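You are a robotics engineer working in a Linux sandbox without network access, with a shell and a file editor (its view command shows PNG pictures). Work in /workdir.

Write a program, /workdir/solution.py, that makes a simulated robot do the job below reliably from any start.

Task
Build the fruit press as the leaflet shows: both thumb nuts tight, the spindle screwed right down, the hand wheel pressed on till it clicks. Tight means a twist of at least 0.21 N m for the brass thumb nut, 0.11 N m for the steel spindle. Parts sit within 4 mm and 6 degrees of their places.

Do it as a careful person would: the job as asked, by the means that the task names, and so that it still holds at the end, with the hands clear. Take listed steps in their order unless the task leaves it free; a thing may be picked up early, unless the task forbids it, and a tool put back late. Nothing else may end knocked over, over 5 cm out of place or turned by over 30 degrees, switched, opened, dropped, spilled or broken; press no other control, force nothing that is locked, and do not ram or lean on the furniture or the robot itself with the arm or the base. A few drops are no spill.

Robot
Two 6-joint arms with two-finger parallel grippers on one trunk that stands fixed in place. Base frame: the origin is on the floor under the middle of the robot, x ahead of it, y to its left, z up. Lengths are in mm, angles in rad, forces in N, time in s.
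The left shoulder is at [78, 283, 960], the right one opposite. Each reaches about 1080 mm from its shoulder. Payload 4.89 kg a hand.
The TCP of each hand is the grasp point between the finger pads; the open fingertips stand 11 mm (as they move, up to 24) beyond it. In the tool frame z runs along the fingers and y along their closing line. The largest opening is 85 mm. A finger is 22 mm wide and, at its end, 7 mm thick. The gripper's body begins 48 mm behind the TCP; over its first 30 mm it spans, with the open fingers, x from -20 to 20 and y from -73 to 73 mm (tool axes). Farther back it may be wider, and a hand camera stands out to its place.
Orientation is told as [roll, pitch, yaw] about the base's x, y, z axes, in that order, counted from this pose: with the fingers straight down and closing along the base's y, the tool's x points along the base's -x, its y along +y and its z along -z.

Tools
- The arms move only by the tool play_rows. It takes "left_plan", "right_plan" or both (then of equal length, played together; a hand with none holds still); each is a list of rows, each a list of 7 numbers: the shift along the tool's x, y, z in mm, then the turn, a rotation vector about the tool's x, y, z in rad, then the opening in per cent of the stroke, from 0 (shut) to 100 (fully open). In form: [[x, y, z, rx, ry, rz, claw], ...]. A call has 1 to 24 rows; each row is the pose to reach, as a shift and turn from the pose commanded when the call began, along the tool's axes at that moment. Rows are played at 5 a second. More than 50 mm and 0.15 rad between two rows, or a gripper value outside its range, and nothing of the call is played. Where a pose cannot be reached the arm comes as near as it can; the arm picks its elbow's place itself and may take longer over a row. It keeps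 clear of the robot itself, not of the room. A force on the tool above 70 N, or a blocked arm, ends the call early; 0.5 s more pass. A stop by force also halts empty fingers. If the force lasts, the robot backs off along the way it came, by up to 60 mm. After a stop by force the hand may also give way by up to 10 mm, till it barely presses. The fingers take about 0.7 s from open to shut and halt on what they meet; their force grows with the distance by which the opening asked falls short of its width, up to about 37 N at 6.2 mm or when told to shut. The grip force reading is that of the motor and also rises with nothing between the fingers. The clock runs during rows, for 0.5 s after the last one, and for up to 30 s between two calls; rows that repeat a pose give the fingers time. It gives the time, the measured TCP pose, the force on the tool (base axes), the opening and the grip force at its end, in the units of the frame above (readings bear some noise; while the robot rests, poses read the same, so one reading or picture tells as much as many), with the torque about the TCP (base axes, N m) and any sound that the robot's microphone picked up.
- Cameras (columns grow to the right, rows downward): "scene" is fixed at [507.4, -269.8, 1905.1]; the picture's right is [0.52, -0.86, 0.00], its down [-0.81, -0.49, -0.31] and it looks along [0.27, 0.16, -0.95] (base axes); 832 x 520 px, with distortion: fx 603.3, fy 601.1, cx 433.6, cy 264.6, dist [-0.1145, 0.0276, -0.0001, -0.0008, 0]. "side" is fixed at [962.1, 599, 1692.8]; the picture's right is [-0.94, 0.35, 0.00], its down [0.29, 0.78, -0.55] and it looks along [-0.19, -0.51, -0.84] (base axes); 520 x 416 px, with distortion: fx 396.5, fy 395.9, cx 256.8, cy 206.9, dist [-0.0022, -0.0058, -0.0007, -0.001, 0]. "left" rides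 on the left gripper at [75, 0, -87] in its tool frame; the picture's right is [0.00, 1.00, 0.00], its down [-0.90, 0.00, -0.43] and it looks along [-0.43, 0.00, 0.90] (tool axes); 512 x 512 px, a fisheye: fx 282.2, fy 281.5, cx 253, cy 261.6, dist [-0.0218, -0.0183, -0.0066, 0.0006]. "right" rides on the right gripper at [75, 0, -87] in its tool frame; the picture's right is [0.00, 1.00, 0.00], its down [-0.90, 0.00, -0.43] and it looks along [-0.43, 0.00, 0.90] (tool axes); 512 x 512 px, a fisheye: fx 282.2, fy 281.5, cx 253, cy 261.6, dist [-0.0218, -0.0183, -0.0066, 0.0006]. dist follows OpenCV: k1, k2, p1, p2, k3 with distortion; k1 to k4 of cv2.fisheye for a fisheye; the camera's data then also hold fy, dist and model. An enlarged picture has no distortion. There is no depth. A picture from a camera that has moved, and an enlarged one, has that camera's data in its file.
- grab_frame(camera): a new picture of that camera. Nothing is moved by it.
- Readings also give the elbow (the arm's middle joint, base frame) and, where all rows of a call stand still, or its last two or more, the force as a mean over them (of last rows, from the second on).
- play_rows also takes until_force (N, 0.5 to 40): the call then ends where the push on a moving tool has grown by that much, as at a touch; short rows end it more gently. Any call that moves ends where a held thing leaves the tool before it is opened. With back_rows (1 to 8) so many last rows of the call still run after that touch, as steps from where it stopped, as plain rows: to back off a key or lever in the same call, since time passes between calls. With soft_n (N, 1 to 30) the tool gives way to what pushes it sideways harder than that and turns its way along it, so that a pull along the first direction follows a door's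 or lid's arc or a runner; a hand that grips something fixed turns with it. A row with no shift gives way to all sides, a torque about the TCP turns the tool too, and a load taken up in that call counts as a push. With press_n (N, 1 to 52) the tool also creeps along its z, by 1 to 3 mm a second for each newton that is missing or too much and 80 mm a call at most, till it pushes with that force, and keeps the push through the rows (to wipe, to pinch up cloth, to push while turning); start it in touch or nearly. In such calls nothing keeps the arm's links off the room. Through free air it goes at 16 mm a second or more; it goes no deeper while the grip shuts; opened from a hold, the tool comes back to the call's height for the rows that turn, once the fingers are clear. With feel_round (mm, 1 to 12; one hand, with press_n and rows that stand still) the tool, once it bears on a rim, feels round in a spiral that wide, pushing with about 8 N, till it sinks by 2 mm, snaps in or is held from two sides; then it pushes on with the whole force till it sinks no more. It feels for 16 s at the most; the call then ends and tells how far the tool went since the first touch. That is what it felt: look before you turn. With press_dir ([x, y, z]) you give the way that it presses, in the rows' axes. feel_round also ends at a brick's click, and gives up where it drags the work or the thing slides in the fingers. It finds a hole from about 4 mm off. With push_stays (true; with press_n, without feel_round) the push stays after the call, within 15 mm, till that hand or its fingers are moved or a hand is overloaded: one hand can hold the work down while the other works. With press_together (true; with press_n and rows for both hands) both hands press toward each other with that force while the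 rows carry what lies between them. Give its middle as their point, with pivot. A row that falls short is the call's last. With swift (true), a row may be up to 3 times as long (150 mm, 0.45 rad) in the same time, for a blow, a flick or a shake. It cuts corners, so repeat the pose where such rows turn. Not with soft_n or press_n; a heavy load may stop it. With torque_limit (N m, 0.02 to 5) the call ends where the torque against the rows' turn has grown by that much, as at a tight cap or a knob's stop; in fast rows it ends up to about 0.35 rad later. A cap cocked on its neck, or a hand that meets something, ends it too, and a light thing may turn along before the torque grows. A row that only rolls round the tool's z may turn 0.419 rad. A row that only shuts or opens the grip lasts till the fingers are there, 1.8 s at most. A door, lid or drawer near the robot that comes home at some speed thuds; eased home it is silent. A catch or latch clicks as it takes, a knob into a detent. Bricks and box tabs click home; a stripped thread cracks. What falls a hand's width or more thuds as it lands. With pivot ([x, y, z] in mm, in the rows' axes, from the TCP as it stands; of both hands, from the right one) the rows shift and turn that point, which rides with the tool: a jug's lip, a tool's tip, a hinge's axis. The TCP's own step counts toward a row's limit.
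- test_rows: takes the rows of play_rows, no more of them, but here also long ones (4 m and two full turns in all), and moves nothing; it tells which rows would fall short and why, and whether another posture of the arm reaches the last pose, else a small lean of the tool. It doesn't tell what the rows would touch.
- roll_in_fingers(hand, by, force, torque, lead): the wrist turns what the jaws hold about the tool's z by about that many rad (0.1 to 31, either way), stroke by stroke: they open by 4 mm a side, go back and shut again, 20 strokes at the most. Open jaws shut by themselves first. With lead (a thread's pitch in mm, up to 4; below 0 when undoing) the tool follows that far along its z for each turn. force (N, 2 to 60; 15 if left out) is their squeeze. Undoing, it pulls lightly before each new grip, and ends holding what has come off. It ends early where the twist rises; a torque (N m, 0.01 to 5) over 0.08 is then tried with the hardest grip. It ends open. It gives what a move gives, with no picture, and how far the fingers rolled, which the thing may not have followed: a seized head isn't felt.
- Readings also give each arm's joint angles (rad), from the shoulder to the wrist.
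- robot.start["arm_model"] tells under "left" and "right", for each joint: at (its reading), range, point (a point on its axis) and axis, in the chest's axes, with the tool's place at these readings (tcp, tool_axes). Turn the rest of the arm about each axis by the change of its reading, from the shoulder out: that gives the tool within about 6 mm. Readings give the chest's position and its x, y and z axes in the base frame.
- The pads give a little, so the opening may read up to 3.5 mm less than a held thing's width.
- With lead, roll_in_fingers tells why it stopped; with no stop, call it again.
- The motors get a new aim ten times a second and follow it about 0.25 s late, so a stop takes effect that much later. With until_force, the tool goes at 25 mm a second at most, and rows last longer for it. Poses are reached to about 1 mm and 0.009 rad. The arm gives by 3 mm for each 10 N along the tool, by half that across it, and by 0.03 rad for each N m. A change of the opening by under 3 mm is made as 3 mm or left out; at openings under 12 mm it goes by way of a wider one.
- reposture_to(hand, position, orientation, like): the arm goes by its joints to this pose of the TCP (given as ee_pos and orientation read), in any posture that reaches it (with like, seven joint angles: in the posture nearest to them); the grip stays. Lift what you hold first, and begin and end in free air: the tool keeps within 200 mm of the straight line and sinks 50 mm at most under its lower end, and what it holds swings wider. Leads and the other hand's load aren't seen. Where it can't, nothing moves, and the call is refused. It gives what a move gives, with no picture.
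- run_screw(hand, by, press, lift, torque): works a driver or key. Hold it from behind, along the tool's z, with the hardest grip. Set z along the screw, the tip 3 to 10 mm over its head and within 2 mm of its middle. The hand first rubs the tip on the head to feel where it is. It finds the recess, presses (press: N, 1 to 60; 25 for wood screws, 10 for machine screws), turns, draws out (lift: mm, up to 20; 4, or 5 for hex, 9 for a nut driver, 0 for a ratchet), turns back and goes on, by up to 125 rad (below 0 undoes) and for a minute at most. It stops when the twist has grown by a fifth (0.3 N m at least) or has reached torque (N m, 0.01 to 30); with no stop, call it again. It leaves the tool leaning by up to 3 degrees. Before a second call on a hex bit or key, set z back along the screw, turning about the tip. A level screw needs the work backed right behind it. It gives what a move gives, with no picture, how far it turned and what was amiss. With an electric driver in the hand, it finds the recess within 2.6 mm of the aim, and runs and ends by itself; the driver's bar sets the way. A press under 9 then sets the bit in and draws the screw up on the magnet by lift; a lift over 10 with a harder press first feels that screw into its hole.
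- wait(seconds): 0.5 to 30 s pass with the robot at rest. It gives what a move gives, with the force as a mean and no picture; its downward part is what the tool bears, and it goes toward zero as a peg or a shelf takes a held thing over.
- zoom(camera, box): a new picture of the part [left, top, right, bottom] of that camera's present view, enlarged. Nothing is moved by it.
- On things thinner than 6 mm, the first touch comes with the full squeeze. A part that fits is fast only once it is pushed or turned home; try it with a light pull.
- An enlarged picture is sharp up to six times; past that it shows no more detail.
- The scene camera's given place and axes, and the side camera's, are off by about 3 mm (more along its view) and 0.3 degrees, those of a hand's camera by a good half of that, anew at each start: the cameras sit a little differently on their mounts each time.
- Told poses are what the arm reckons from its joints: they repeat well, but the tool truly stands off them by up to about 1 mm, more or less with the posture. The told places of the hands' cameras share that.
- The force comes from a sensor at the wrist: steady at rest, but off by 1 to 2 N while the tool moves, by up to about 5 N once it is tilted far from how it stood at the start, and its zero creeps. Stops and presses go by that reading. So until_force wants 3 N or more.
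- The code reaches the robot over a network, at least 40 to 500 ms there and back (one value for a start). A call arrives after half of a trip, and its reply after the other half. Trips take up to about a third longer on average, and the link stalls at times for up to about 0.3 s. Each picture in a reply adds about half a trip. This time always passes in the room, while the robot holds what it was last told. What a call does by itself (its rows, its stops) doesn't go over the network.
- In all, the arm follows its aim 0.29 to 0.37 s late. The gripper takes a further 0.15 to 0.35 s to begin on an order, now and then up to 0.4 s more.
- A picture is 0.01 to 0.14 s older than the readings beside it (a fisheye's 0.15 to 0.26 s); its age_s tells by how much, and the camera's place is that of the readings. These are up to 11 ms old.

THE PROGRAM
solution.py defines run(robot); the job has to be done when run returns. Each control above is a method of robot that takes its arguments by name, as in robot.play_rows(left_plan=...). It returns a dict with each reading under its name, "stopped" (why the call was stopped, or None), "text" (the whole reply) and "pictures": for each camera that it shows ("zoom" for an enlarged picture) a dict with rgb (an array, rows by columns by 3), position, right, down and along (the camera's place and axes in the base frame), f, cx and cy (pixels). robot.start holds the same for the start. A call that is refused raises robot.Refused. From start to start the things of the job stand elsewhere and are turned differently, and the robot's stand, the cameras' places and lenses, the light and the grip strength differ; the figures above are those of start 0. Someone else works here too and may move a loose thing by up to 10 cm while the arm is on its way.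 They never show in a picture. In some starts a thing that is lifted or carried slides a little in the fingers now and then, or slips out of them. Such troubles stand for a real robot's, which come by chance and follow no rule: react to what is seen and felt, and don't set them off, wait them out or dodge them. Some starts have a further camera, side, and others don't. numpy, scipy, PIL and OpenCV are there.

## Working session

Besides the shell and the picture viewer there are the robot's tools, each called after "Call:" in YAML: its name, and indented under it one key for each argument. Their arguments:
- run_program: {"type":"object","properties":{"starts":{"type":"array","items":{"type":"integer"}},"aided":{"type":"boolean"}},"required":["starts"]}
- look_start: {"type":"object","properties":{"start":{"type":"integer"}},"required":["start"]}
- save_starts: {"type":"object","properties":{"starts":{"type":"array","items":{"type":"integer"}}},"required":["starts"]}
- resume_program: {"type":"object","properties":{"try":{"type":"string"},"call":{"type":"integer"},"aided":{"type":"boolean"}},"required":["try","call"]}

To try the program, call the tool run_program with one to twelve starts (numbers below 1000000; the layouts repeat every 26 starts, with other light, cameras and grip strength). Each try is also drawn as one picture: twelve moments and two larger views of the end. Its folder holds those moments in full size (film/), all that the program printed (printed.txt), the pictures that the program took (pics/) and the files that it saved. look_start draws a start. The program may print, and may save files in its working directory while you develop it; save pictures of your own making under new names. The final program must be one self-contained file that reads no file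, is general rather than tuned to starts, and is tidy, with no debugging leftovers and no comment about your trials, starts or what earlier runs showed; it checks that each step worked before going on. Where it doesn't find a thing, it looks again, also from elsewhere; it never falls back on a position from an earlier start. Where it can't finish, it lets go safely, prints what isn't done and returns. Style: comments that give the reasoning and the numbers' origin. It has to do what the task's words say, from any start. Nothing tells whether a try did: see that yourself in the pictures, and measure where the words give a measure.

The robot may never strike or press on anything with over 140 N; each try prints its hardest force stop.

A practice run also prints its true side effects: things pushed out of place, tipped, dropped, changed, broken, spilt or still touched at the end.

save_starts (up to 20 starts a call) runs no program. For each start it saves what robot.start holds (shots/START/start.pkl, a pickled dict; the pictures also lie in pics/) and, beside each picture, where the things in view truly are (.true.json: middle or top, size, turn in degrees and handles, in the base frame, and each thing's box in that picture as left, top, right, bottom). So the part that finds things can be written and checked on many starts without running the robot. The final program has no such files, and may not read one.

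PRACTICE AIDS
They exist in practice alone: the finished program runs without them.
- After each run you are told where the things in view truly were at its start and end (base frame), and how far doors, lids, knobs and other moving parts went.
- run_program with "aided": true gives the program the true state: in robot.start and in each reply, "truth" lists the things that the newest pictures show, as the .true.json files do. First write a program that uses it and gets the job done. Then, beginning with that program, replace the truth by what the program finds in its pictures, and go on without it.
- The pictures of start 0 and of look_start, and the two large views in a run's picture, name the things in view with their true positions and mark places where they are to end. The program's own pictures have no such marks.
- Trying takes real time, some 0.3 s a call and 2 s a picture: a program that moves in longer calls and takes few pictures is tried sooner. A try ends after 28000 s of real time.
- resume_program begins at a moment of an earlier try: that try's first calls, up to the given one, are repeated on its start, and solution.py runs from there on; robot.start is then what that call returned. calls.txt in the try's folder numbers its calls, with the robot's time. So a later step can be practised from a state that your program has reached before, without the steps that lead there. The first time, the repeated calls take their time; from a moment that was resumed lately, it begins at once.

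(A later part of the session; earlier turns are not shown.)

```bash
cd /workdir && cat src/10_base.py src/20_shapes.py
```

```text
"""Builds the fruit press of the leaflet with two arms.

The scene camera gives a plan of the table. Every grasp and every joint is then
measured from close by with the hand's own camera, by fitting the part's edges, and
is checked afterwards by touch and by another picture. Lengths are in mm, angles in
rad, forces in N. A pose is a 4 x 4 matrix; a part's frame has its origin under its
middle and z up. The parts' sizes were measured in the hand cameras' pictures.
"""
import collections
import copy
import dataclasses
import functools
import itertools
import types

import cv2
import numpy as np
from scipy.spatial import KDTree
from scipy.spatial.transform import Rotation

TABLE_Z = 740.0
X, Y, Z = np.eye(3)


class Trouble(Exception):
    """A step did not work; the message says what was seen or felt."""


# ---------------------------------------------------------------- poses

def pose(place=(0, 0, 0), turn=(0, 0, 0)):
    """The pose at a place, turned by a rotation vector."""
    T = np.eye(4)
    T[:3, :3] = cv2.Rodrigues(np.array(turn, float))[0]
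    T[:3, 3] = place
    return T


def upright(x, y, z, yaw=0.0):
    return pose((x, y, z), yaw * Z)


def inverse(T):
    return np.linalg.inv(T)


def carry(T, points):
    return np.asarray(points, float) @ T[:3, :3].T + T[:3, 3]


def shifted(T, by):
    """T moved along the base's axes."""
    return pose(by) @ T


def turn_of(T):
    return Rotation.from_matrix(T[:3, :3]).as_rotvec()


def yaw_of(T):
    return np.arctan2(T[1, 0] - T[0, 1], T[0, 0] + T[1, 1])


def tilt_of(T):
    return np.arccos(np.clip(T[2, 2], -1, 1))


def wrap(angle, period=2 * np.pi):
    return (angle + period / 2) % period - period / 2


def length(v):
    return np.linalg.norm(v, axis=-1)


def unit(v):
    return v / np.maximum(length(v), 1e-9)[..., None]


def apart(A, B):
    """The level distance between two poses."""
    return length(A[:2, 3] - B[:2, 3])


def heading(angle):
    return np.array([np.cos(angle), np.sin(angle), 0.0])


# ---------------------------------------------------------------- shapes

def rectangle(half_x, half_y):
    return np.array([[half_x, -half_y], [half_x, half_y], [-half_x, half_y], [-half_x, -half_y]])


def polygon(radius, sides):
    """A regular polygon with its corners on that radius and a side facing +x."""
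    angles = (np.arange(sides) - 0.5) * 2 * np.pi / sides
    return radius * np.c_[np.cos(angles), np.sin(angles)]


def octagon(to_flat):
    return polygon(to_flat / np.cos(np.pi / 8), 8)


class Shape:
    """A thing's edges, to find it in pictures, and its convex solids, to keep clear of it.

    An edge sample holds a point, its tangent, the normals of the two faces that meet
    there, and whether it shows as a crease when both faces are in view. Otherwise it
    counts only where it is the outline.
    """

    def __init__(self, period=0.0, samples=4, slop=0.35):
        self.period = period            # it looks the same after this turn; 0: it is round
        self.samples = samples          # the fewest on a straight edge
        self.slop = slop                # how far from their places its edges may show, as the light falls
        self.edges = np.zeros((0, 13))
        self.rods = []                  # cylinders: their outline depends on the viewpoint
        self.ribs = []                  # ribbed cylinders, and whether the ribs run round them or along
        self.planes = np.zeros((0, 4))
        self.starts = []                # each solid's first plane
        self.corners = []               # each solid's corners
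        self.skin = np.zeros((0, 3))    # points all over the solids

    def sweep(self, outline, profile, at=np.eye(4), creases=(), step=4.0):
        """Edges of a profile of (outward, z) swept round a polygon, or round the z axis.

        The profile runs anticlockwise round the material; creases are its indices.
        """
        profile = np.array(profile, float)
        along = unit(np.diff(profile, axis=0))
        faces = np.c_[along[:, 1], -along[:, 0]]
        for i, (out, z) in enumerate(profile[1:-1], 1):
            if outline is None:
                angles = np.linspace(0, 2 * np.pi, max(14, int(2 * np.pi * out / step)), endpoint=False)
                normal = np.array([heading(a) for a in angles])
                points = normal * out + z * Z
                if abs(along[i, 0]) < 1e-6 and profile[i + 1, 1] - z > 6:
                    self.rods.append((carry(at, [z * Z, profile[i + 1, 1] * Z]), out))
            else:
                corners = np.c_[outline, np.zeros(len(outline))]
                sides = np.cross(unit(np.roll(corners, -1, 0) - corners), Z)
                before = np.roll(sides, 1, 0)
                corners = corners + out * (sides + before) / (1 + (sides * before).sum(1))[:, None] + z * Z
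                runs = [self._run(a, b, step) for a, b in zip(corners, np.roll(corners, -1, 0))]
                points = np.vstack(runs)
                normal = np.repeat(sides, [len(run) for run in runs], 0)
                rise = profile[i + 1, 1] - z
                if abs(along[i, 0]) < 1e-6 and rise > 10:
                    for corner, a, b in zip(corners, sides, before):
                        self._add(at, self._run(corner, corner + rise * Z, step), Z, a, b, False)
            a, b = (normal * face[0] + Z * face[1] for face in faces[i - 1:i + 1])
            self._add(at, points, np.cross(Z, normal), a, b, i in creases)
        return self

    def line(self, start, end, step=4.0):
        """An edge that shows from anywhere above."""
        start, end = np.array(start, float), np.array(end, float)
        self._add(np.eye(4), self._run(start, end, step), unit(end - start), Z, Z, True)
        return self

    def _run(self, a, b, step):
        count = max(self.samples, int(length(b - a) / step))
        return a + (b - a) * ((np.arange(count) + 1) / (count + 1))[:, None]

    def _add(self, at, points, tangent, a, b, crease):
        ways = [np.broadcast_to(v, points.shape) @ at[:3, :3].T for v in (tangent, a, b)]
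        self.edges = np.vstack([self.edges, np.c_[(carry(at, points), *ways, np.full(len(points), crease))]])

    def solid(self, outline, low, high, at=np.eye(4), step=5.0):
        """An upright prism on a convex polygon."""
        corners = np.c_[outline, np.zeros(len(outline))]
        ahead = np.roll(corners, -1, 0)
        normals = np.vstack([np.cross(unit(ahead - corners), Z), Z, -Z]) @ at[:3, :3].T
        anchors = carry(at, np.vstack([corners, high * Z, low * Z]))
        self.starts.append(len(self.planes))
        self.corners.append(carry(at, np.vstack([corners + low * Z, corners + high * Z])))
        self.planes = np.vstack([self.planes, np.c_[normals, -(normals * anchors).sum(1)]])
        rim = np.vstack([np.linspace(a, b, int(length(b - a) / step) + 1, endpoint=False)
                         for a, b in zip(corners, ahead)])
        middle = corners.mean(0)
        depth = int(length(rim - middle).min() / step) + 1
        skin = [rim + z * Z for z in np.linspace(low, high, int((high - low) / step) + 2)]
        skin += [(middle + (rim - middle) * k / depth + z * Z)[::max(1, depth // max(k, 1))]
                 for k in range(depth) for z in (low, high)]
        self.skin = np.vstack([self.skin, carry(at, np.vstack(skin))])
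        self.bounds = self.skin.min(0), self.skin.max(0)
        self.hull = np.array(list(itertools.product(*zip(*self.bounds))))
        return self

    def box(self, xs, ys, zs, step=5.0):
        outline = rectangle(abs(xs[1] - xs[0]) / 2, abs(ys[1] - ys[0]) / 2) + [np.mean(xs), np.mean(ys)]
        return self.solid(outline, min(zs), max(zs), step=step)

    def wall(self, inner, outer, low, high, sides):
        """A ring of prisms, with these distances from the axis to its flats."""
        half = np.tan(np.pi / sides)
        piece = np.array([[inner, -inner * half], [outer, -outer * half], [outer, outer * half], [inner, inner * half]])
        for k in range(sides):
            self.solid(piece, low, high, upright(0, 0, 0, 2 * np.pi * k / sides), step=8.0)
        return self

    def distance(self, points, limit):
        """How near the points (in the shape's frame) come to the solids, up to limit."""
        points = points[((points > self.bounds[0] - limit) & (points < self.bounds[1] + limit)).all(1)]
        if not len(points):
            return limit
        heights = self.planes[:, :3] @ points.T + self.planes[:, 3:]
        return min(limit, np.maximum.reduceat(heights, self.starts).min())

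    def hides(self, points, eye, skin):
        """Which points the solids, grown by skin, hide from the eye (all in the shape's frame)."""
        if not self.starts:
            return np.zeros(len(points), bool)
        height = self.planes[:, :3] @ points.T + self.planes[:, 3:] - skin
        slope = self.planes[:, :3] @ (eye - points).T
        crossing = -height / np.where(np.abs(slope) < 1e-9, 1e-9, slope)
        enters = np.maximum.reduceat(np.where(slope <= -1e-9, crossing, 0), self.starts)
        leaves = np.minimum.reduceat(np.where(slope > -1e-9, crossing, 1), self.starts)
        return (np.maximum(enters, 0) < np.minimum(leaves, 0.9)).any(0)     # short of the camera's own housing

    def outline(self, eye):
        """Points and tangents of the edges that face the eye (in the shape's frame)."""
        points, tangents, a, b = (self.edges[:, k:k + 3] for k in (0, 3, 6, 9))
        sight = unit(eye - points)
        front_a, front_b = (a * sight).sum(1) > 0, (b * sight).sum(1) > 0
        shown = (front_a != front_b) | (front_a & front_b & (self.edges[:, 12] > 0))
        points, tangents = [points[shown]], [tangents[shown]]
        for ends, radius in self.rods:
            axis = unit(ends[1] - ends[0])
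            across = np.cross(axis, eye - ends[0])
            if length(across) > 2.5 * radius:
                near = radius / length(across)
                for side in (1, -1):
                    out = side * np.sqrt(1 - near ** 2) * unit(across) + near * np.cross(unit(across), axis)
                    points.append(self._run(*ends, 1.2 + length(ends[1] - ends[0]) / 60) + radius * out)
                    tangents.append(np.tile(axis, (len(points[-1]), 1)))
        for ends, radius, around in self.ribs:
            axis = unit(ends[1] - ends[0])
            across = np.cross(axis, unit(eye - ends[0]))
            if length(across) > 0.8:    # seen from the side, there is a rib's edge near any point
                for angle in np.linspace(-0.6, 0.6, int(radius / 2) + 1):
                    out = np.sin(angle) * unit(across) + np.cos(angle) * np.cross(unit(across), axis)
                    points.append(self._run(*ends, 1.7) + radius * out)
                    tangents.append(np.tile(np.cross(axis, out) if around else axis, (len(points[-1]), 1)))
        return np.vstack(points), np.vstack(tangents)


def slab(height, bevel=0.4, low=0.0, out=0.0):
    """The profile of a flat part with a bevelled top edge; its top's edge is index 3."""
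    return [(out - 1, low), (out, low), (out, height - bevel), (out - bevel, height), (out - bevel - 1, height)]


def hole(radius, top):
    """The profile of a hole's mouth; its edge is index 1."""
    return [(radius + 1, top), (radius, top), (radius, top - 1)]


# Heights are counted from each part's own foot.
POST_X, SHOULDER, STUD_TOP = 85.0, 165.0, 199.0
FLOOR, BOSS = 36.0, 42.0                # the pan's floor and the octagon on it
RING_H, SLOT_R, SLOT_FLOOR = 16.0, 50.0, 3.0
STAVE_H, HOOP_H, HOOP_ROOF = 95.0, 14.0, 3.0
PLATE_H, BAR_H, BUSH_H, NUT_H = 104.0, 18.0, 21.0, 14.0
COLLAR_LOW, COLLAR_TOP, SPINDLE_H, COLLAR_R = 38.0, 54.0, 66.0, 12.9
WHEEL_H, BLOCK_H, BLOCK_HOLE = 22.0, 33.0, pose(6 * Z)
RACK_H, RACK_SLOTS = 20.0, [pose((0, y, 8)) for y in (-63, -21, 21, 63)]
TABLE_HALF = np.array([350.0, 600.0])


def pan_shape():
    """The posts stand on the x axis and the spout points along -y."""
    pan = Shape(2 * np.pi)
    pan.sweep(None, [(100, 30), (102.3, 31), (104.1, 47.6), (103.2, 48.8), (101, 48.8)], step=6)
    pan.edges = pan.edges[(np.abs(pan.edges[:, 0]) > 20) | (pan.edges[:, 1] > 0)]
    pan.sweep(octagon(40), [(0, FLOOR), (0, BOSS), (-1, BOSS)], creases=[1])
    for side in (1, -1):
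        at = pose(side * POST_X * X)
        pan.sweep(None, [(6, 90), (7.5, 90), (7.5, SHOULDER), (6, SHOULDER)], at, creases=[2])
        pan.sweep(None, [(3, SHOULDER), (3.8, SHOULDER), (3.8, 196.5), (3, STUD_TOP), (2, STUD_TOP)], at, creases=[3])
        pan.solid(polygon(7.5, 12), FLOOR, SHOULDER, at).solid(polygon(3.8, 8), SHOULDER, STUD_TOP - 0.5, at)
        pan.line((side * 14, -106, 47), (side * 14, -126, 47))
    pan.edges = pan.edges[np.abs(pan.edges[:, 2] - 90) > 0.1]
    pan.line((-11, -126, FLOOR), (11, -126, FLOOR))
    pan.solid(polygon(102, 24), 30, FLOOR, step=12).solid(octagon(40), FLOOR, BOSS, step=12)
    pan.solid(polygon(94, 16), 0, 30, step=12)      # round all the feet
    return pan.wall(100.3, 103, FLOOR, 48.5, 24).box((-14, 14), (-126, -102), (33, 47))


def ring_shape():
    ring = Shape(np.pi / 4)
    ring.sweep(octagon(50), [(0, 0), (9, 0), (9, RING_H), (-9, RING_H), (-9, 0), (0, 0)], creases=[2, 3])
    for k in range(8):
        ring.sweep(rectangle(5.45, 16.5), hole(0, RING_H), upright(0, 0, 0, k * np.pi / 4) @ pose(SLOT_R * X),
                   creases=[1], step=7)
    return ring.wall(41, 59, 0, RING_H, 8)


def stave_shape():
    """Seen edge-on, only its short edges tell where it is along its width, so they get many samples."""
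    stave = Shape(np.pi, samples=14)
    profile = [(-3, 0), (-1.5, 0), (0, 1.5), (0, STAVE_H - 1.5), (-1.5, STAVE_H), (-3, STAVE_H)]
    stave.sweep(rectangle(15, 4), profile, creases=[3, 4], step=2.5)
    return stave.solid(rectangle(15, 4), 1.5, STAVE_H - 1.5).solid(rectangle(13.5, 2.5), 0, STAVE_H)


def hoop_shape():
    """Its outer wall mirrors the table and hardly shows; of its 1.2 mm bevels either edge may."""
    hoop = Shape(slop=0.9).sweep(None, [(59.5, 13), (59.5, HOOP_H), (43, HOOP_H), (43, 13)], creases=[1, 2])
    return hoop.sweep(None, [(42.3, 1), (42.3, 0), (44, 0)]).wall(42.6, 59.8, 0, HOOP_H - 0.5, 24)


def plate_shape():
    plate = Shape().sweep(None, [(39, 0), (39.9, 0), (39.9, 13), (39, 13)], creases=[2])
    plate.sweep(None, [(18, 16), (18, 16.8), (9, 20)], creases=[1])
    plate.sweep(None, [(10, 19), (9, 20), (9, PLATE_H - 1.5), (8, PLATE_H), (6, PLATE_H)], creases=[3])
    return plate.solid(polygon(40, 20), 0, 13, step=8).solid(polygon(9, 12), 13, PLATE_H - 0.5)


def bar_shape():
    bar = Shape(np.pi).sweep(rectangle(100, 14), slab(BAR_H), creases=[3])
    for side in (1, -1):
        bar.sweep(None, hole(4.8, BAR_H), pose(side * POST_X * X), creases=[1])
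    bar.sweep(None, [(12, BAR_H), (12, BUSH_H), (7.3, BUSH_H), (6.3, BUSH_H - 1)], creases=[1, 2], step=2.5)
    return bar.solid(rectangle(100, 14), 0, BAR_H).solid(polygon(12, 12), BAR_H, BUSH_H)


def nut_shape():
    profile = [(7, 0), (8, 0), (8, 4.5), (14, 4.5), (14.65, 5.2), (14.65, 13.3), (14.1, NUT_H), (4.3, NUT_H), (4.3, 13)]
    nut = Shape().sweep(None, profile, creases=[6, 7], step=2)
    return nut.solid(polygon(14.5, 16), 5, NUT_H - 0.3).solid(polygon(8, 12), 0, 5)


def spindle_shape():
    """A plain tip, the thread, the collar, and the pin for the wheel.

    The steel mirrors the table, so that its outline may be faint; the thread and the collar's flutes always show.
    """
    spindle = Shape(slop=0.6).sweep(None, [(3, 0), (4.2, 0), (4.2, 1)], step=1.5)
    profile = [(6, COLLAR_LOW), (COLLAR_R, COLLAR_LOW), (COLLAR_R, COLLAR_TOP), (6, COLLAR_TOP)]
    spindle.sweep(None, profile, creases=[2], step=1.5)
    spindle.sweep(None, [(6, 65), (5, SPINDLE_H), (4, SPINDLE_H)], creases=[1], step=1.5)
    for radius, low, high in ((4.5, 1, 8), (5.7, 8, COLLAR_LOW), (6, COLLAR_TOP, SPINDLE_H - 1)):
        spindle.rods.append((np.array([low * Z, high * Z]), radius))
        spindle.solid(polygon(radius, 12), low, high)
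    spindle.ribs = [(np.outer((9, COLLAR_LOW - 2), Z), 6, True), (np.outer((COLLAR_LOW, COLLAR_TOP), Z), COLLAR_R, False)]
    return spindle.solid(polygon(COLLAR_R, 16), COLLAR_LOW, COLLAR_TOP)


def wheel_shape():
    tube = [(37.2 + 4.7 * np.cos(a), 4.5 + 4.6 * np.sin(a)) for a in np.arange(-5, 14) * np.pi / 8]
    wheel = Shape(slop=0.6).sweep(None, tube)
    wheel.sweep(None, [(13, 9), (12.6, 10), (12.6, 20.2), (11.6, 21.8), (8, WHEEL_H + 0.5), (0, 23)], step=2.5)
    return wheel.wall(34.5, 39.8, 1.2, 7.8, 16).solid(polygon(12.4, 12), 0, 21).solid(polygon(34, 12), 4, 4.5, step=10)


def block_shape():
    block = Shape(np.pi / 2).sweep(rectangle(25, 25), slab(BLOCK_H), creases=[3])
    block.sweep(rectangle(7, 7), hole(0, BLOCK_H), creases=[1])
    return block.wall(7, 25, 0, BLOCK_H, 4)


def rack_shape(slots=()):
    rack = Shape(np.pi).sweep(rectangle(28.3, 85.6), slab(RACK_H), creases=[3])
    for slot in slots:
        rack.sweep(rectangle(15, 4), slab(STAVE_H, 1.5), slot, creases=[3]).solid(rectangle(15, 4), 0, STAVE_H - 1, slot)
    return rack.solid(rectangle(28.3, 85.6), 0, RACK_H, step=8)


def leaflet_shape():
    """The room taken by the leaflet's stand, with 12 mm to spare; the origin is its lower edge's middle."""
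    return Shape().solid(np.array([[-14, 0], [220, 0], [138, 280]]), -222, 222, pose(turn=X * np.pi / 2), step=40)


def print_shape():
    """The leaflet's edges and the lines between its 4 x 3 panels. It faces -x and leans back by 28 degrees."""
    sheet, up = Shape(2 * np.pi), unit(np.array([142.0, 0, 264]))
    for height in (0, 88, 177, 266, 300):
        sheet.line(height * up - 205 * Y, height * up + 205 * Y, step=10)
    for y in (-209, -101, 0, 101, 209):
        sheet.line(y * Y, y * Y + 266 * up, step=8)
    return sheet


def table_shape():
    """Only its four edges."""
    table = Shape(np.pi)
    corners = np.c_[rectangle(*TABLE_HALF), np.zeros(4)]
    for k, (start, end) in enumerate(zip(corners, np.roll(corners, -1, 0))):
        table.corners.append(np.array([start, end, start * 1.02 - 30 * Z, end * 1.02 - 30 * Z]))
        if k:                           # the far edge meets the wall and hardly shows
            table.line(start, end, step=10)
    return table


SHAPES = {"pan": pan_shape(), "ring": ring_shape(), "stave": stave_shape(), "hoop": hoop_shape(),
          "plate": plate_shape(), "bar": bar_shape(), "nut": nut_shape(), "spindle": spindle_shape(),
          "wheel": wheel_shape(), "block": block_shape(), "rack": rack_shape(), "leaflet": leaflet_shape(),
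          "full rack": rack_shape(RACK_SLOTS), "print": print_shape(), "table": table_shape()}


# ---------------------------------------------------------------- the gripper, in tool axes

FULL_GAP = 85.3
CAMERA = pose((75, 0, -87))
CAMERA[:3, :3] = np.array([[0, 1, 0], [-0.9026, 0, -0.4305], [-0.4305, 0, 0.9026]]).T


def fingertip(gap):
    """How far the tips stand beyond the TCP: they swing on 57.5 mm links, from 11 mm when open."""
    return np.sqrt(57.5 ** 2 - (gap / 2 - 5.5) ** 2) - 32.9


GRIPPERS = {}


def gripper_shape(gap):
    """The hand with its camera at this opening; its edges are those of the pads."""
    gap = min(round(gap), FULL_GAP) if gap < FULL_GAP - 0.5 else FULL_GAP
    if gap not in GRIPPERS:
        g, t = gap / 2, fingertip(gap)
        hand = Shape()
        for s in (1, -1):
            hand.box((-11, 11), (s * g, s * (g + 7)), (t - 37.5, t), step=4)
            hand.box((-7.5, 7.5), (s * (g + 7), s * (g + 13.5)), (t - 40, t - 6))
            hand.box((-16, 16), (s * (g + 1), s * (g + 14)), (t - 56, t - 39), step=6)
            elbow = np.array([s * (57 + 0.22 * g), -65 - 0.45 * g])
            links = ((s * (g + 14), t - 46), (s * (g + 27), t - 50), 13.5), \
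                    ((s * (g + 27), t - 50), elbow, 13.5), ((s * (g + 7), t - 52), (s * 13, -80), 19.5)
            for start, end, half in links:
                start, end = np.array(start), np.array(end)
                way = unit(end - start)
                axes = np.array([way, [-way[1], way[0]]])
                outline = rectangle(length(end - start) / 2 + 3, 7) @ axes + (start + end) / 2
                hand.solid(outline, -half, half, pose(turn=np.ones(3) * 2 * np.pi / 27 ** 0.5), step=6)
        hand.box((-15, 15), (-24, 24), (-80, -48), step=7).box((-20, 20), (-44, 44), (-95, -62), step=7)
        hand.solid(polygon(39, 16), -200, -95, step=9).box((-56, -31), (-18, 18), (-120, -80), step=7)
        hand.solid(rectangle(16, 15), -27, -1, CAMERA, step=7).box((35, 70), (-8, 8), (-124, -100), step=8)
        GRIPPERS[gap] = hand
    return GRIPPERS[gap]


def pads_shape():
    """The open pads' edges that the hand's camera sees: a gauge for how it sits on its mount."""
    pads, g, t = Shape(), FULL_GAP / 2, fingertip(FULL_GAP)
    for s in (1, -1):
        for start, end in (((-11, g, t - 36), (-11, g, t - 5)), ((-6, g, t), (6, g, t)),
                           ((11, g + 1.25, t - 37), (11, g + 1.25, t - 5)),
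                           ((11, g + 6.6, t - 37), (11, g + 6.6, t - 5)),
                           ((11, g + 1.3, t - 37.2), (11, g + 6.6, t - 37.2)),
                           ((9.8, g, t - 1.2), (9.8, g + 6.6, t - 1.2))):
            pads.line(np.array(start) * [1, s, 1], np.array(end) * [1, s, 1], step=1.2)
    pads.edges[:, 6:12] = np.tile(-Z, 2)
    return pads
```

```bash
cd /workdir && cat src/30_vision.py src/40_arm.py
```

```text
# ---------------------------------------------------------------- pictures

def sample(image, pixels):
    """Bilinear values at pixels (... x 2); zero outside the image."""
    flat = np.clip(pixels, -1e4, 1e4).reshape(-1, 2).astype(np.float32)
    padded = np.resize(flat, (len(flat) // 512 + 1, 512, 2))
    values = cv2.remap(image, padded, None, cv2.INTER_LINEAR)
    return values.reshape(-1, *image.shape[2:])[:len(flat)].reshape(*pixels.shape[:-1], *image.shape[2:])


def edge_field(image, blur, faint=1.2):
    """Per pixel (cos, sin) of twice the edge's direction, fading out under a slope of faint.

    All clear edges count alike, so that neither the light nor the colours matter.
    """
    dx, dy = (cv2.Sobel(image, cv2.CV_32F, k, 1 - k, scale=1 / 8) for k in (1, 0))
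    xx, yy, xy = ((a * b).mean(2) for a, b in ((dx, dx), (dy, dy), (dx, dy)))
    power = xx + yy
    local = cv2.GaussianBlur(power, (0, 0), 2.5)    # dividing by it thins wide, soft edges
    field = np.dstack([xx - yy, 2 * xy]) / (0.6 * power + 0.4 * local + faint ** 2)[..., None]
    return cv2.GaussianBlur(field, (0, 0), blur)


def doubled(tangents):
    """What edge_field gives on edges that run along these 2-D tangents."""
    t = unit(tangents)
    return np.stack([t[..., 1] ** 2 - t[..., 0] ** 2, -2 * t[..., 0] * t[..., 1]], -1)


def camera_pose(picture):
    T = pose(picture["position"])
    T[:3, :3] = Rotation.from_matrix(np.array([picture[k] for k in ("right", "down", "along")]).T).as_matrix()
    return T


def in_sight(shape, T, eye, others):
    """The edge points and tangents of a shape at T that neither it nor the others hide from the eye."""
    points, tangents = shape.outline(carry(inverse(T), eye))
    points, tangents = carry(T, points), tangents @ T[:3, :3].T
    for other, at, skin in [(shape, T, -0.45)] + [(*other, 0.8) for other in others]:
        shown = ~other.hides(carry(inverse(at), points), carry(inverse(at), eye), skin)
        points, tangents = points[shown], tangents[shown]
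    return points, tangents


class View:
    """An undistorted picture with its camera; a hand's view also knows the tool's pose."""

    def __init__(self, rgb, camera, f, centre, known=None):
        self.rgb, self.f, self.centre = rgb, f, np.array(centre, float)
        self.camera, self.tool, self.blockers = camera, None, []
        self.known = np.ones(rgb.shape[:2], np.float32) if known is None else known
        # The root evens out the grain and the contrast between dark and bright places.
        self.image = cv2.GaussianBlur(16 * np.sqrt(rgb.astype(np.float32)), (0, 0), 0.8)
        self.fields = {}

    @property
    def eye(self):
        return self.camera[:3, 3]

    def project(self, points):
        local = (points - self.eye) @ self.camera[:3, :3]
        return local[..., :2] / np.maximum(local[..., 2:], 1e-3) * self.f + self.centre

    def inside(self, pixels):
        return sample(self.known, pixels) > 0.99

    def pixel_size(self, point):
        return (point - self.eye) @ self.camera[:3, 2] / self.f

    def field(self, shrink):
        if shrink not in self.fields:
            small = cv2.resize(self.image, None, fx=1 / shrink, fy=1 / shrink, interpolation=cv2.INTER_AREA)
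            self.fields[shrink] = edge_field(small, 0.8)
        return self.fields[shrink]

    def visible(self, shape, T, others=()):
        """The edge points and tangents of a shape at T that show in the picture."""
        points, tangents = in_sight(shape, T, self.eye, [*others, *self.blockers])
        inside = self.inside(self.project(points))
        return points[inside], tangents[inside]

    def without(self, others):
        """The same view with these shapes blanked out, so that they are not taken for something else."""
        view = copy.copy(self)
        view.known = self.known.copy()
        for shape, T in others:
            for corners in shape.corners:
                points = carry(T, corners)
                if ((points - self.eye) @ self.camera[:3, 2]).min() > 20:
                    hull = cv2.convexHull(np.int32(self.project(points)))
                    cv2.fillConvexPoly(view.known, hull, 0)
                    cv2.polylines(view.known, [hull], True, 0, int(4 / self.pixel_size(points[0])) + 1)
        return view

    def plan(self, low, size, cell, z):
        """The picture laid flat on the plane at height z, with where it is known; rows run along y."""
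        xs, ys = (low[k] + cell * np.arange(size[k]) for k in (0, 1))
        points = np.stack([*np.meshgrid(xs, ys), np.full(size[::-1], z)], -1)
        coarse = cell / self.pixel_size(points[size[1] // 2, size[0] // 2])
        image = cv2.GaussianBlur(self.image, (0, 0), coarse / 2.5) if coarse > 2 else self.image
        pixels = self.project(points)
        return sample(image, pixels), cv2.erode(np.uint8(self.inside(pixels)), np.ones((5, 5)))


def stitch(pictures):
    """One view from enlarged pictures of one camera; they share its axes, but not their exposure."""
    f = np.median([p["f"] for p in pictures])
    boxes = np.array([(np.array([[0, 0], p["rgb"].shape[1::-1]]) - [p["cx"], p["cy"]]) * f / p["f"] for p in pictures])
    centre = -boxes[:, 0].min(0)
    size = tuple(int(n) for n in boxes[:, 1].max(0) + centre)
    total, weight = np.zeros((*size[::-1], 3), np.float32), np.zeros(size[::-1], np.float32)
    for p in pictures:
        scale = f / p["f"]
        warp = np.c_[scale * np.eye(2), centre - scale * np.array([p["cx"], p["cy"]])]
        ramps = [np.clip(np.minimum(np.arange(n), np.arange(n)[::-1]) - 2, 0, 40) for n in p["rgb"].shape[:2]]
        share = cv2.warpAffine(np.outer(*ramps).astype(np.float32), warp, size)
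        tile = cv2.warpAffine(p["rgb"].astype(np.float32), warp, size)
        shared = (share > 0) & (weight > 0)
        if shared.sum() > 500:
            tile *= np.median(total[shared] / weight[shared, None] / np.maximum(tile[shared], 1), 0)
        total += tile * share[..., None]
        weight += share
    known = cv2.erode(np.float32(weight > 0), np.ones((7, 7)))
    return View(total / np.maximum(weight, 1e-6)[..., None], camera_pose(pictures[0]), f, centre, known)


# ---------------------------------------------------------------- finding shapes in pictures

def spot(view, shape, rest, low, high, yaws=None, cell=2.0, count=6):
    """Likely poses, best first, of a shape that lies as in rest anywhere between low and high.

    Its edges are matched, height by height, with the picture laid flat at that height.
    """
    middle = np.r_[(np.array(low) + high) / 2, TABLE_Z]
    eye = carry(inverse(rest), Z * (view.eye[2] - TABLE_Z))
    points, tangents = shape.outline(eye)
    keep = ~shape.hides(points, eye, -0.45)
    points, tangents = carry(rest, points[keep]), tangents[keep] @ rest[:3, :3].T
    # Heights are lumped as far as the slant of the view allows: one cell of parallax.
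    slant = (length(middle[:2] - view.eye[:2]) + length(np.subtract(high, low)) / 3) / (view.eye[2] - TABLE_Z)
    layers = np.round(points[:, 2] * slant / (2 * cell))
    half = int(length(points[:, :2]).max() / cell) + 2
    origin = np.array(low) - half * cell
    size = [cv2.getOptimalDFTSize(int((high[k] - low[k]) / cell) + 2 * half + 1) for k in (0, 1)]
    spectra = {}
    for layer in np.unique(layers):
        flat, known = view.plan(origin, size, cell, TABLE_Z + points[layers == layer, 2].mean())
        spectra[layer] = cv2.dft(edge_field(flat, 0.7, 2.5) * known[..., None])
    if yaws is None:
        period = shape.period if rest[2, 2] > 0.9 else 2 * np.pi
        yaws = np.linspace(0, period, int(period * half / 2.5) + 1, endpoint=False)
    span = tuple(slice(half, half + int((high[k] - low[k]) / cell) + 1) for k in (1, 0))
    best = best_yaw = None
    for yaw in yaws:
        turn = upright(0, 0, 0, yaw)
        cells = np.round(carry(turn, points)[:, :2] / cell).astype(int)
        ways = doubled(carry(turn, tangents)[:, :2])
        total = 0
        for layer, spectrum in spectra.items():
            kernel, own = np.zeros_like(spectrum), layers == layer
            np.add.at(kernel, (cells[own, 1], cells[own, 0]), ways[own])
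            total = total + cv2.mulSpectrums(spectrum, cv2.dft(kernel), 0, conjB=True)
        score = cv2.idft(total, flags=cv2.DFT_SCALE)[span][..., 0] / len(points)
        if best is None:
            best, best_yaw = score.copy(), np.full(score.shape, yaw)
        best_yaw[score > best] = yaw
        best = np.maximum(best, score)
    rows, columns = np.nonzero(best >= cv2.dilate(best, np.ones((7, 7))))
    order = np.argsort(-best[rows, columns])[:count]
    return [upright(low[0] + cell * c, low[1] + cell * r, TABLE_Z, best_yaw[r, c]) @ rest
            for r, c in zip(rows[order], columns[order])]


def flows(view, points, frame):
    """Pixels that the points move per mm along, and per rad about, the frame's axes: n x 2 x 6."""
    axes, arms = frame[:3, :3].T, points - frame[:3, 3]
    moves = [np.broadcast_to(axis, points.shape) for axis in axes] + [np.cross(axis, arms) for axis in axes]
    pixels = view.project(points)
    return np.stack([(view.project(points + 1e-4 * move) - pixels) / 1e-4 for move in moves], -1)


def nudged(T, frame, change):
    return frame @ pose(change[:3], change[3:]) @ inverse(frame) @ T


def settle(view, shape, T, frame, spans, others, shrink=16):
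    """The best match on a grid of shifts and turns of the frame, within spans; coarse at first, then finer."""
    points, tangents = view.visible(shape, T, others)
    if len(points) < 12:
        return T
    thin = slice(None, None, len(points) // 250 + 1)
    points, tangents = points[thin], tangents[thin]
    ways = doubled(view.project(points + 0.1 * tangents) - view.project(points))
    reach = np.sqrt((flows(view, points, frame) ** 2).sum(1).mean(0)) * spans      # in pixels
    while shrink > 1 and np.prod(2 * np.floor(reach / (0.75 * shrink)) + 1) < 8000:
        shrink //= 2
    steps = np.floor(reach / (1.5 * shrink)).astype(int)
    grids = [np.arange(-n, n + 1) / max(n, 1) * span for n, span in zip(steps, spans)]
    shifts = np.array(list(itertools.product(*grids[:3]))) @ frame[:3, :3].T
    found = []
    for turn in itertools.product(*grids[3:]):
        turned = carry(nudged(np.eye(4), frame, np.r_[0, 0, 0, turn]), points)
        pixels = (view.project(turned + shifts[:, None]) + 0.5) / shrink - 0.5
        scores = (sample(view.field(shrink), pixels) * ways).sum(2).mean(1)
        found.append((scores.max(), np.r_[shifts[scores.argmax()] @ frame[:3, :3], turn]))
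    T = nudged(T, frame, max(found, key=lambda pair: pair[0])[1])
    return T if shrink == 1 else settle(view, shape, T, frame, spans / np.maximum(steps, 1), others, shrink // 2)


def nearest_edges(view, points, tangents, reach):
    """Each point's normal in the picture, how far along it an edge lies, and how clear that is (0 to 1)."""
    pixels = view.project(points)
    along = unit(view.project(points + 0.1 * tangents) - pixels)
    normals = along[:, ::-1] * [1, -1]
    offsets = np.arange(-reach - 1, reach + 1.01, 0.5)
    line = sum(sample(view.image, (pixels + k * along)[:, None] + offsets[:, None] * normals[:, None])
               for k in (-2, 0, 2)) / 3
    slope, offsets = length(line[:, 2:] - line[:, :-2]), offsets[1:-1]
    peak = (slope[:, 1:-1] >= slope[:, 2:]) & (slope[:, 1:-1] >= slope[:, :-2])
    k = np.argmax(peak * slope[:, 1:-1] * np.exp(-0.5 * (offsets[1:-1] / reach) ** 2), 1)
    n = np.arange(len(k))
    a, b, c = slope[n, k], slope[n, k + 1], slope[n, k + 2]
    offset = offsets[k + 1] + 0.25 * np.clip((a - c) / np.minimum(a - 2 * b + c, -1e-6), -2, 2)
    return normals, offset, peak[n, k] * b ** 2 / (b ** 2 + 16)


def fit(view, shape, T, spans, frame=None, others=()):
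    """The pose near T that fits the picture best, and the share of its edges that were found.

    spans are how far it may be off: three shifts and three turns of the frame (its own if none).
    """
    spans = np.array(spans, float)
    frame = T if frame is None else frame
    start = T
    T = settle(view, shape, T, frame, spans, others)
    for reach in (5, 3, 2):
        points, tangents = view.visible(shape, T, others)
        if len(points) < 12:
            return start, 0.0
        normals, offset, clear = nearest_edges(view, points, tangents, reach)
        slopes = np.einsum("ni,nik->nk", normals, flows(view, points, frame)) * spans
        moved = inverse(frame) @ T @ inverse(start) @ frame
        so_far = np.r_[moved[:3, 3], turn_of(moved)] / np.maximum(spans, 1e-9) * (spans > 0)
        change = np.zeros(6)
        for _ in range(6):
            # Neighbouring samples err together, so all of them count as 40, good to a pixel each.
            weight = clear / (1 + ((offset - slopes @ change) / (0.35 * reach)) ** 2) * min(1, 40 / len(points))
            change = np.linalg.solve(slopes.T * weight @ slopes + 4 * np.eye(6), slopes.T * weight @ offset - 4 * so_far)
        T = nudged(T, frame, change * spans)
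    points, tangents = view.visible(shape, T, others)
    if len(points) < 12:
        return start, 0.0
    tolerance = max(1.2, shape.slop / view.pixel_size(T[:3, 3]))
    _, offset, clear = nearest_edges(view, points, tangents, max(5, int(2 * tolerance)))
    # An edge that is seen end-on has all its samples in one spot, and counts for little.
    broadside = np.minimum(0.3, length(np.cross(tangents, unit(points - view.eye))))
    return T, float(np.average(clear / (1 + (offset / tolerance) ** 4), weights=broadside + 1e-6))


def best_of(fits):
    return max(fits, key=lambda pair: pair[1])


def refit(view, shape, T, spans, frame, others, rivals, doubt=0.0):
    """As fit. A fit that starts from one of the rival poses is believed only if it is clearly better.

    With doubt it has to be better by so much more where it is turned by 0.04 rad or over.
    """
    near = fit(view, shape, T, spans, frame, others)
    far = best_of(fit(view, shape, rival, spans, frame, others) for rival in rivals)
    for _ in range(2):      # a fit keeps somewhat near its start
        far = fit(view, shape, far[0], spans, frame, others)
    turned = min(1, length(turn_of(inverse(near[0]) @ far[0])) / 0.04)
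    return far if far[1] > near[1] + 0.05 + doubt * turned else near


# ---------------------------------------------------------------- the arms

# Link lengths, from the joints' axes in robot.start["arm_model"].
UPPER_ARM, FOREARM, WRIST_SIDE, WRIST_LINK, TOOL_LENGTH = 425.0, 392.0, 127.0, 100.0, 242.0
ROLL_LIMIT = 3.0        # the last joint ends at 3.05
ROW_MM, ROW_RAD, MAX_ROWS = 40.0, 0.13, 20      # under play_rows' limits, and under half a turn a call


def tool_axes(facing, lean=0.0):
    """The tool turned so that its camera looks toward facing, the fingers leaning that way by lean."""
    return pose(turn=facing * Z) @ pose(turn=-lean * Y) @ pose(turn=np.pi * Y)


class Arm:
    """One arm: what it reaches, how it moves, and its camera."""

    def __init__(self, robot, side):
        self.robot, self.side = robot, side
        self.sign = 1 if side == "left" else -1
        start = robot.start
        self.base = np.array(start["chest position"]) + start["arm_model"][side]["point"][0]
        self.lens = (start["pictures"].get(side) or robot.grab_frame(camera=side)["pictures"][side])
        self.mount = CAMERA
        self.bias, self.biases = np.zeros(3), []    # from the pose readings to the camera's steadier ones
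        self.sag = 0.0                              # how much lower the tool truly is than it is told
        self.reply = start
        self.aim = self.measured                    # the commanded pose, from which rows are counted
        self.opening = self.gap
        self.adrift = False                         # a stop or a press has left the aim uncertain
        self.held, self.hold = None, None           # the thing in the fingers and its pose in tool axes
        self.slid = 0.0                             # how far it has slid there
        self.width = FULL_GAP - 10                  # of what the fingers last went for
        self.parking = pose((340, self.sign * 560, 1050)) @ tool_axes(0)    # out of the cameras' way

    # -- readings

    @property
    def measured(self):
        T = pose(self.reply[self.side + "_ee_pos"] + self.bias - self.sag * Z)
        T[:3, :3] = Rotation.from_euler("xyz", self.reply[self.side + "_orientation"]).as_matrix() * [-1, 1, -1]
        return T

    @property
    def gap(self):
        return self.reply[self.side + "_finger_gap"]

    @property
    def grips(self):
        """Whether the fingers are shut on that width; the pads give by up to 3.5 mm."""
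        return self.opening == 0 and -4 < self.gap - self.width < 2.5

    @property
    def force(self):
        return np.array(self.reply[self.side + "_wrist_force"])

    @property
    def torque(self):
        return np.array(self.reply[self.side + "_ft_torque"])

    # -- kinematics, in the posture the arms start in: elbow up, wrist ahead

    def _wrist(self, place, along):
        """The wrist's middle from the base, the normal of the arm's plane, and the last link's way."""
        wrist = place - TOOL_LENGTH * along - self.base
        swing = np.arctan2(wrist[1], wrist[0]) + self.sign * np.arcsin(min(1, WRIST_SIDE / length(wrist[:2])))
        normal = heading(swing + np.pi / 2)
        return wrist, normal, unit(np.cross(along, normal))

    def roll(self, T):
        """The last joint's angle at this tool pose."""
        link = self._wrist(T[:3, 3], T[:3, 2])[2]
        return np.arctan2(T[:3, 1] @ link, -T[:3, 0] @ link)

    def spare(self, T):
        """By how many mm the arm is short of full stretch; below 0 where it cannot take the pose."""
        wrist, normal, link = self._wrist(T[:3, 3], T[:3, 2])
        stretch = length(wrist - WRIST_LINK * link + self.sign * WRIST_SIDE * normal)
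        if abs(T[:3, 2] @ normal) > 0.92 or abs(self.roll(T)) > ROLL_LIMIT or stretch < 200:
            return -100.0
        return UPPER_ARM + FOREARM - stretch

    def joints(self, T):
        """Middles of the balls, 58 mm in radius, that cover the wrist and the end of the forearm."""
        wrist, normal, link = self._wrist(T[:3, 3], T[:3, 2])
        second = wrist - WRIST_LINK * link
        first = second + self.sign * WRIST_SIDE * normal
        stretch = min(length(first), UPPER_ARM + FOREARM - 1)
        bend = np.arccos((UPPER_ARM ** 2 + stretch ** 2 - FOREARM ** 2) / (2 * UPPER_ARM * stretch))
        elbow = carry(pose(turn=-bend * normal), UPPER_ARM * unit(first))
        chain = [wrist, second, first, first + 0.6 * (elbow - first)]
        return self.base + np.vstack([np.linspace(a, b, 4) for a, b in zip(chain, chain[1:])])

    def between(self, A, B, mm=ROW_MM, rad=ROW_RAD):
        """Poses from A (left out) to B on a straight line, the last joint never passing its stop."""
        rolls = self.roll(A), self.roll(B)
        swing = np.arccos(np.clip(A[:3, 2] @ B[:3, 2], -1, 1))
        count = int(max(length(B[:3, 3] - A[:3, 3]) / mm, swing / rad, abs(rolls[1] - rolls[0]) / rad)) + 1
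        while True:
            poses = [A]
            for s in np.arange(1, count) / count:
                T = pose(A[:3, 3] + s * (B[:3, 3] - A[:3, 3]))
                along = unit(A[:3, 2] + s * (B[:3, 2] - A[:3, 2]))
                link = self._wrist(T[:3, 3], along)[2]
                x = carry(pose(turn=(rolls[0] + s * (rolls[1] - rolls[0])) * along), -link)
                T[:3, :3] = np.c_[x, np.cross(along, x), along]
                poses.append(T)
            poses.append(B)
            if count > 150 or all(length(turn_of(inverse(a) @ b)) < 1.1 * rad for a, b in zip(poses, poses[1:])):
                return poses[1:]
            count += 1 + count // 4

    def within_reach(self, T, spare=14.0):
        """T, drawn toward the arm's base as far as it has to be."""
        for _ in range(8):
            short = spare - self.spare(T)
            if short <= 0 or short > 100 + spare - 1e-6:
                break
            T = shifted(T, unit((self.base - T[:3, 3]) * [1, 1, 0]) * (short + 1))
        return T

    def farthest(self, T, way, most):
        """T shifted along a way by as much as the arm reaches, up to most."""
        steps = (shifted(T, by * way) for by in np.linspace(most, 0, int(most / 5) + 2))
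        return next((step for step in steps if self.spare(step) > 5), T)

    # -- moving

    def rows(self, poses):
        steps = [inverse(self.aim) @ T for T in poses]
        share = float(np.clip(100 * self.opening / 85, 0, 100))
        return [[*map(float, step[:3, 3]), *map(float, turn_of(step)), share] for step in steps]

    def heard(self, reply, aim=None):
        """Takes in a reply; aim is the commanded pose if the call ran through freely."""
        self.reply = reply
        if aim is None:
            self.aim, self.adrift = self.measured, True
        else:
            self.aim = aim

    def play(self, poses, **options):
        """Plays the poses as rows; gives why it stopped, or None."""
        for first in range(0, len(poses), MAX_ROWS):
            part = poses[first:first + MAX_ROWS]
            reply = self.robot.play_rows(**{self.side + "_plan": self.rows(part)}, **options)
            yielding = "press_n" in options or "soft_n" in options
            self.heard(reply, None if reply["stopped"] or yielding else part[-1])
            if reply["stopped"]:
                return reply["stopped"]
        return None

    def move(self, *goals, mm=ROW_MM, rad=ROW_RAD, **options):
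        """Goes to the goals in turn. The arm lags by two rows, so it waits that long at each."""
        poses = [self.aim]
        for goal in goals:
            poses += self.between(poses[-1], goal, mm, rad) + [goal] * 2
        return self.play(poses[1:], **options)

    def free_move(self, *goals, **options):
        """A move through free air. The pose read at its end tells where the aim truly is."""
        stopped = self.move(*goals, **options)
        if stopped:
            raise Trouble(f"the {self.side} arm was stopped on its way: {stopped}")
        # A reading errs by 0.3 mm, so a sure aim takes over only a quarter of the difference.
        miss = inverse(self.aim) @ self.measured
        share = 1.0 if self.adrift or length(miss[:3, 3]) > 1.5 else 0.25
        self.aim, self.adrift = self.aim @ pose(share * miss[:3, 3], share * turn_of(miss)), False

    def set_gap(self, opening, rows=4):
        self.opening = opening
        return self.play([self.aim] * rows)

    # -- its camera

    def look(self, groups, margin):
        """A view made of one enlarged picture for each group of points, with a margin round them."""
        view = self._view([self._zoom(carry(inverse(self.aim @ self.mount), points), margin) for points in groups])
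        self.aim, self.adrift = view.tool, False    # moves are counted from where the picture was truly taken
        return view

    def _zoom(self, local, margin):
        off_axis = np.minimum(np.arctan2(length(local[:, :2]), local[:, 2]), 0.85)
        pixels = self.lens["f"] * off_axis[:, None] * unit(local[:, :2]) + [self.lens["cx"], self.lens["cy"]]
        border = self.lens["f"] * margin / length(local)[:, None]
        low, high = (pixels - border).min(0), (pixels + border).max(0)
        half = max(43, (high - low).max() / 2)      # past six times, a box of 86 pixels, a picture gains nothing
        box = np.clip([(low + high) / 2 - half, (low + high) / 2 + half], 0, self.lens["rgb"].shape[1::-1])
        return self.robot.zoom(camera=self.side, box=[int(edge) for edge in box.ravel()])["pictures"]["zoom"]

    def _view(self, pictures):
        first = pictures[0]
        view = stitch(pictures) if len(pictures) > 1 else \
            View(first["rgb"], camera_pose(first), first["f"], (first["cx"], first["cy"]))
        told = view.camera @ inverse(CAMERA)
        view.tool = shifted(told, -self.sag * Z)
        view.camera = view.tool @ self.mount
        view.blockers = [(gripper_shape(self.gap), view.tool)]
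        miss = told[:3, 3] - self.reply[self.side + "_ee_pos"]
        if length(miss) < 2.5:
            self.biases.append(miss)
            self.bias = np.median(self.biases, 0)
        return view

    def level(self, excess):
        """Takes in that a thing of known height showed this much too high: the arm is lower than it was thought."""
        excess = np.clip(self.sag + excess, -3, 3) - self.sag
        self.sag += excess
        self.aim = shifted(self.aim, -excess * Z)

    def calibrate(self):
        """The camera sits some 2 mm off its told place; its picture of the open pads tells how."""
        pads = pads_shape()
        local = carry(inverse(CAMERA), pads.edges[:, :3])
        view = self._view([self._zoom(local[side * local[:, 0] > 0], 7.0) for side in (1, -1)])
        view.camera, view.blockers = CAMERA, []
        T, _ = fit(view, pads, np.eye(4), [6, 6, 6, 0, 0, 0])
        T, quality = fit(view, pads, T, [1.5, 1.5, 1.5, 0.004, 0.004, 0.004])
        if quality > 0.55:
            self.mount = inverse(T) @ CAMERA
        return quality > 0.55
```

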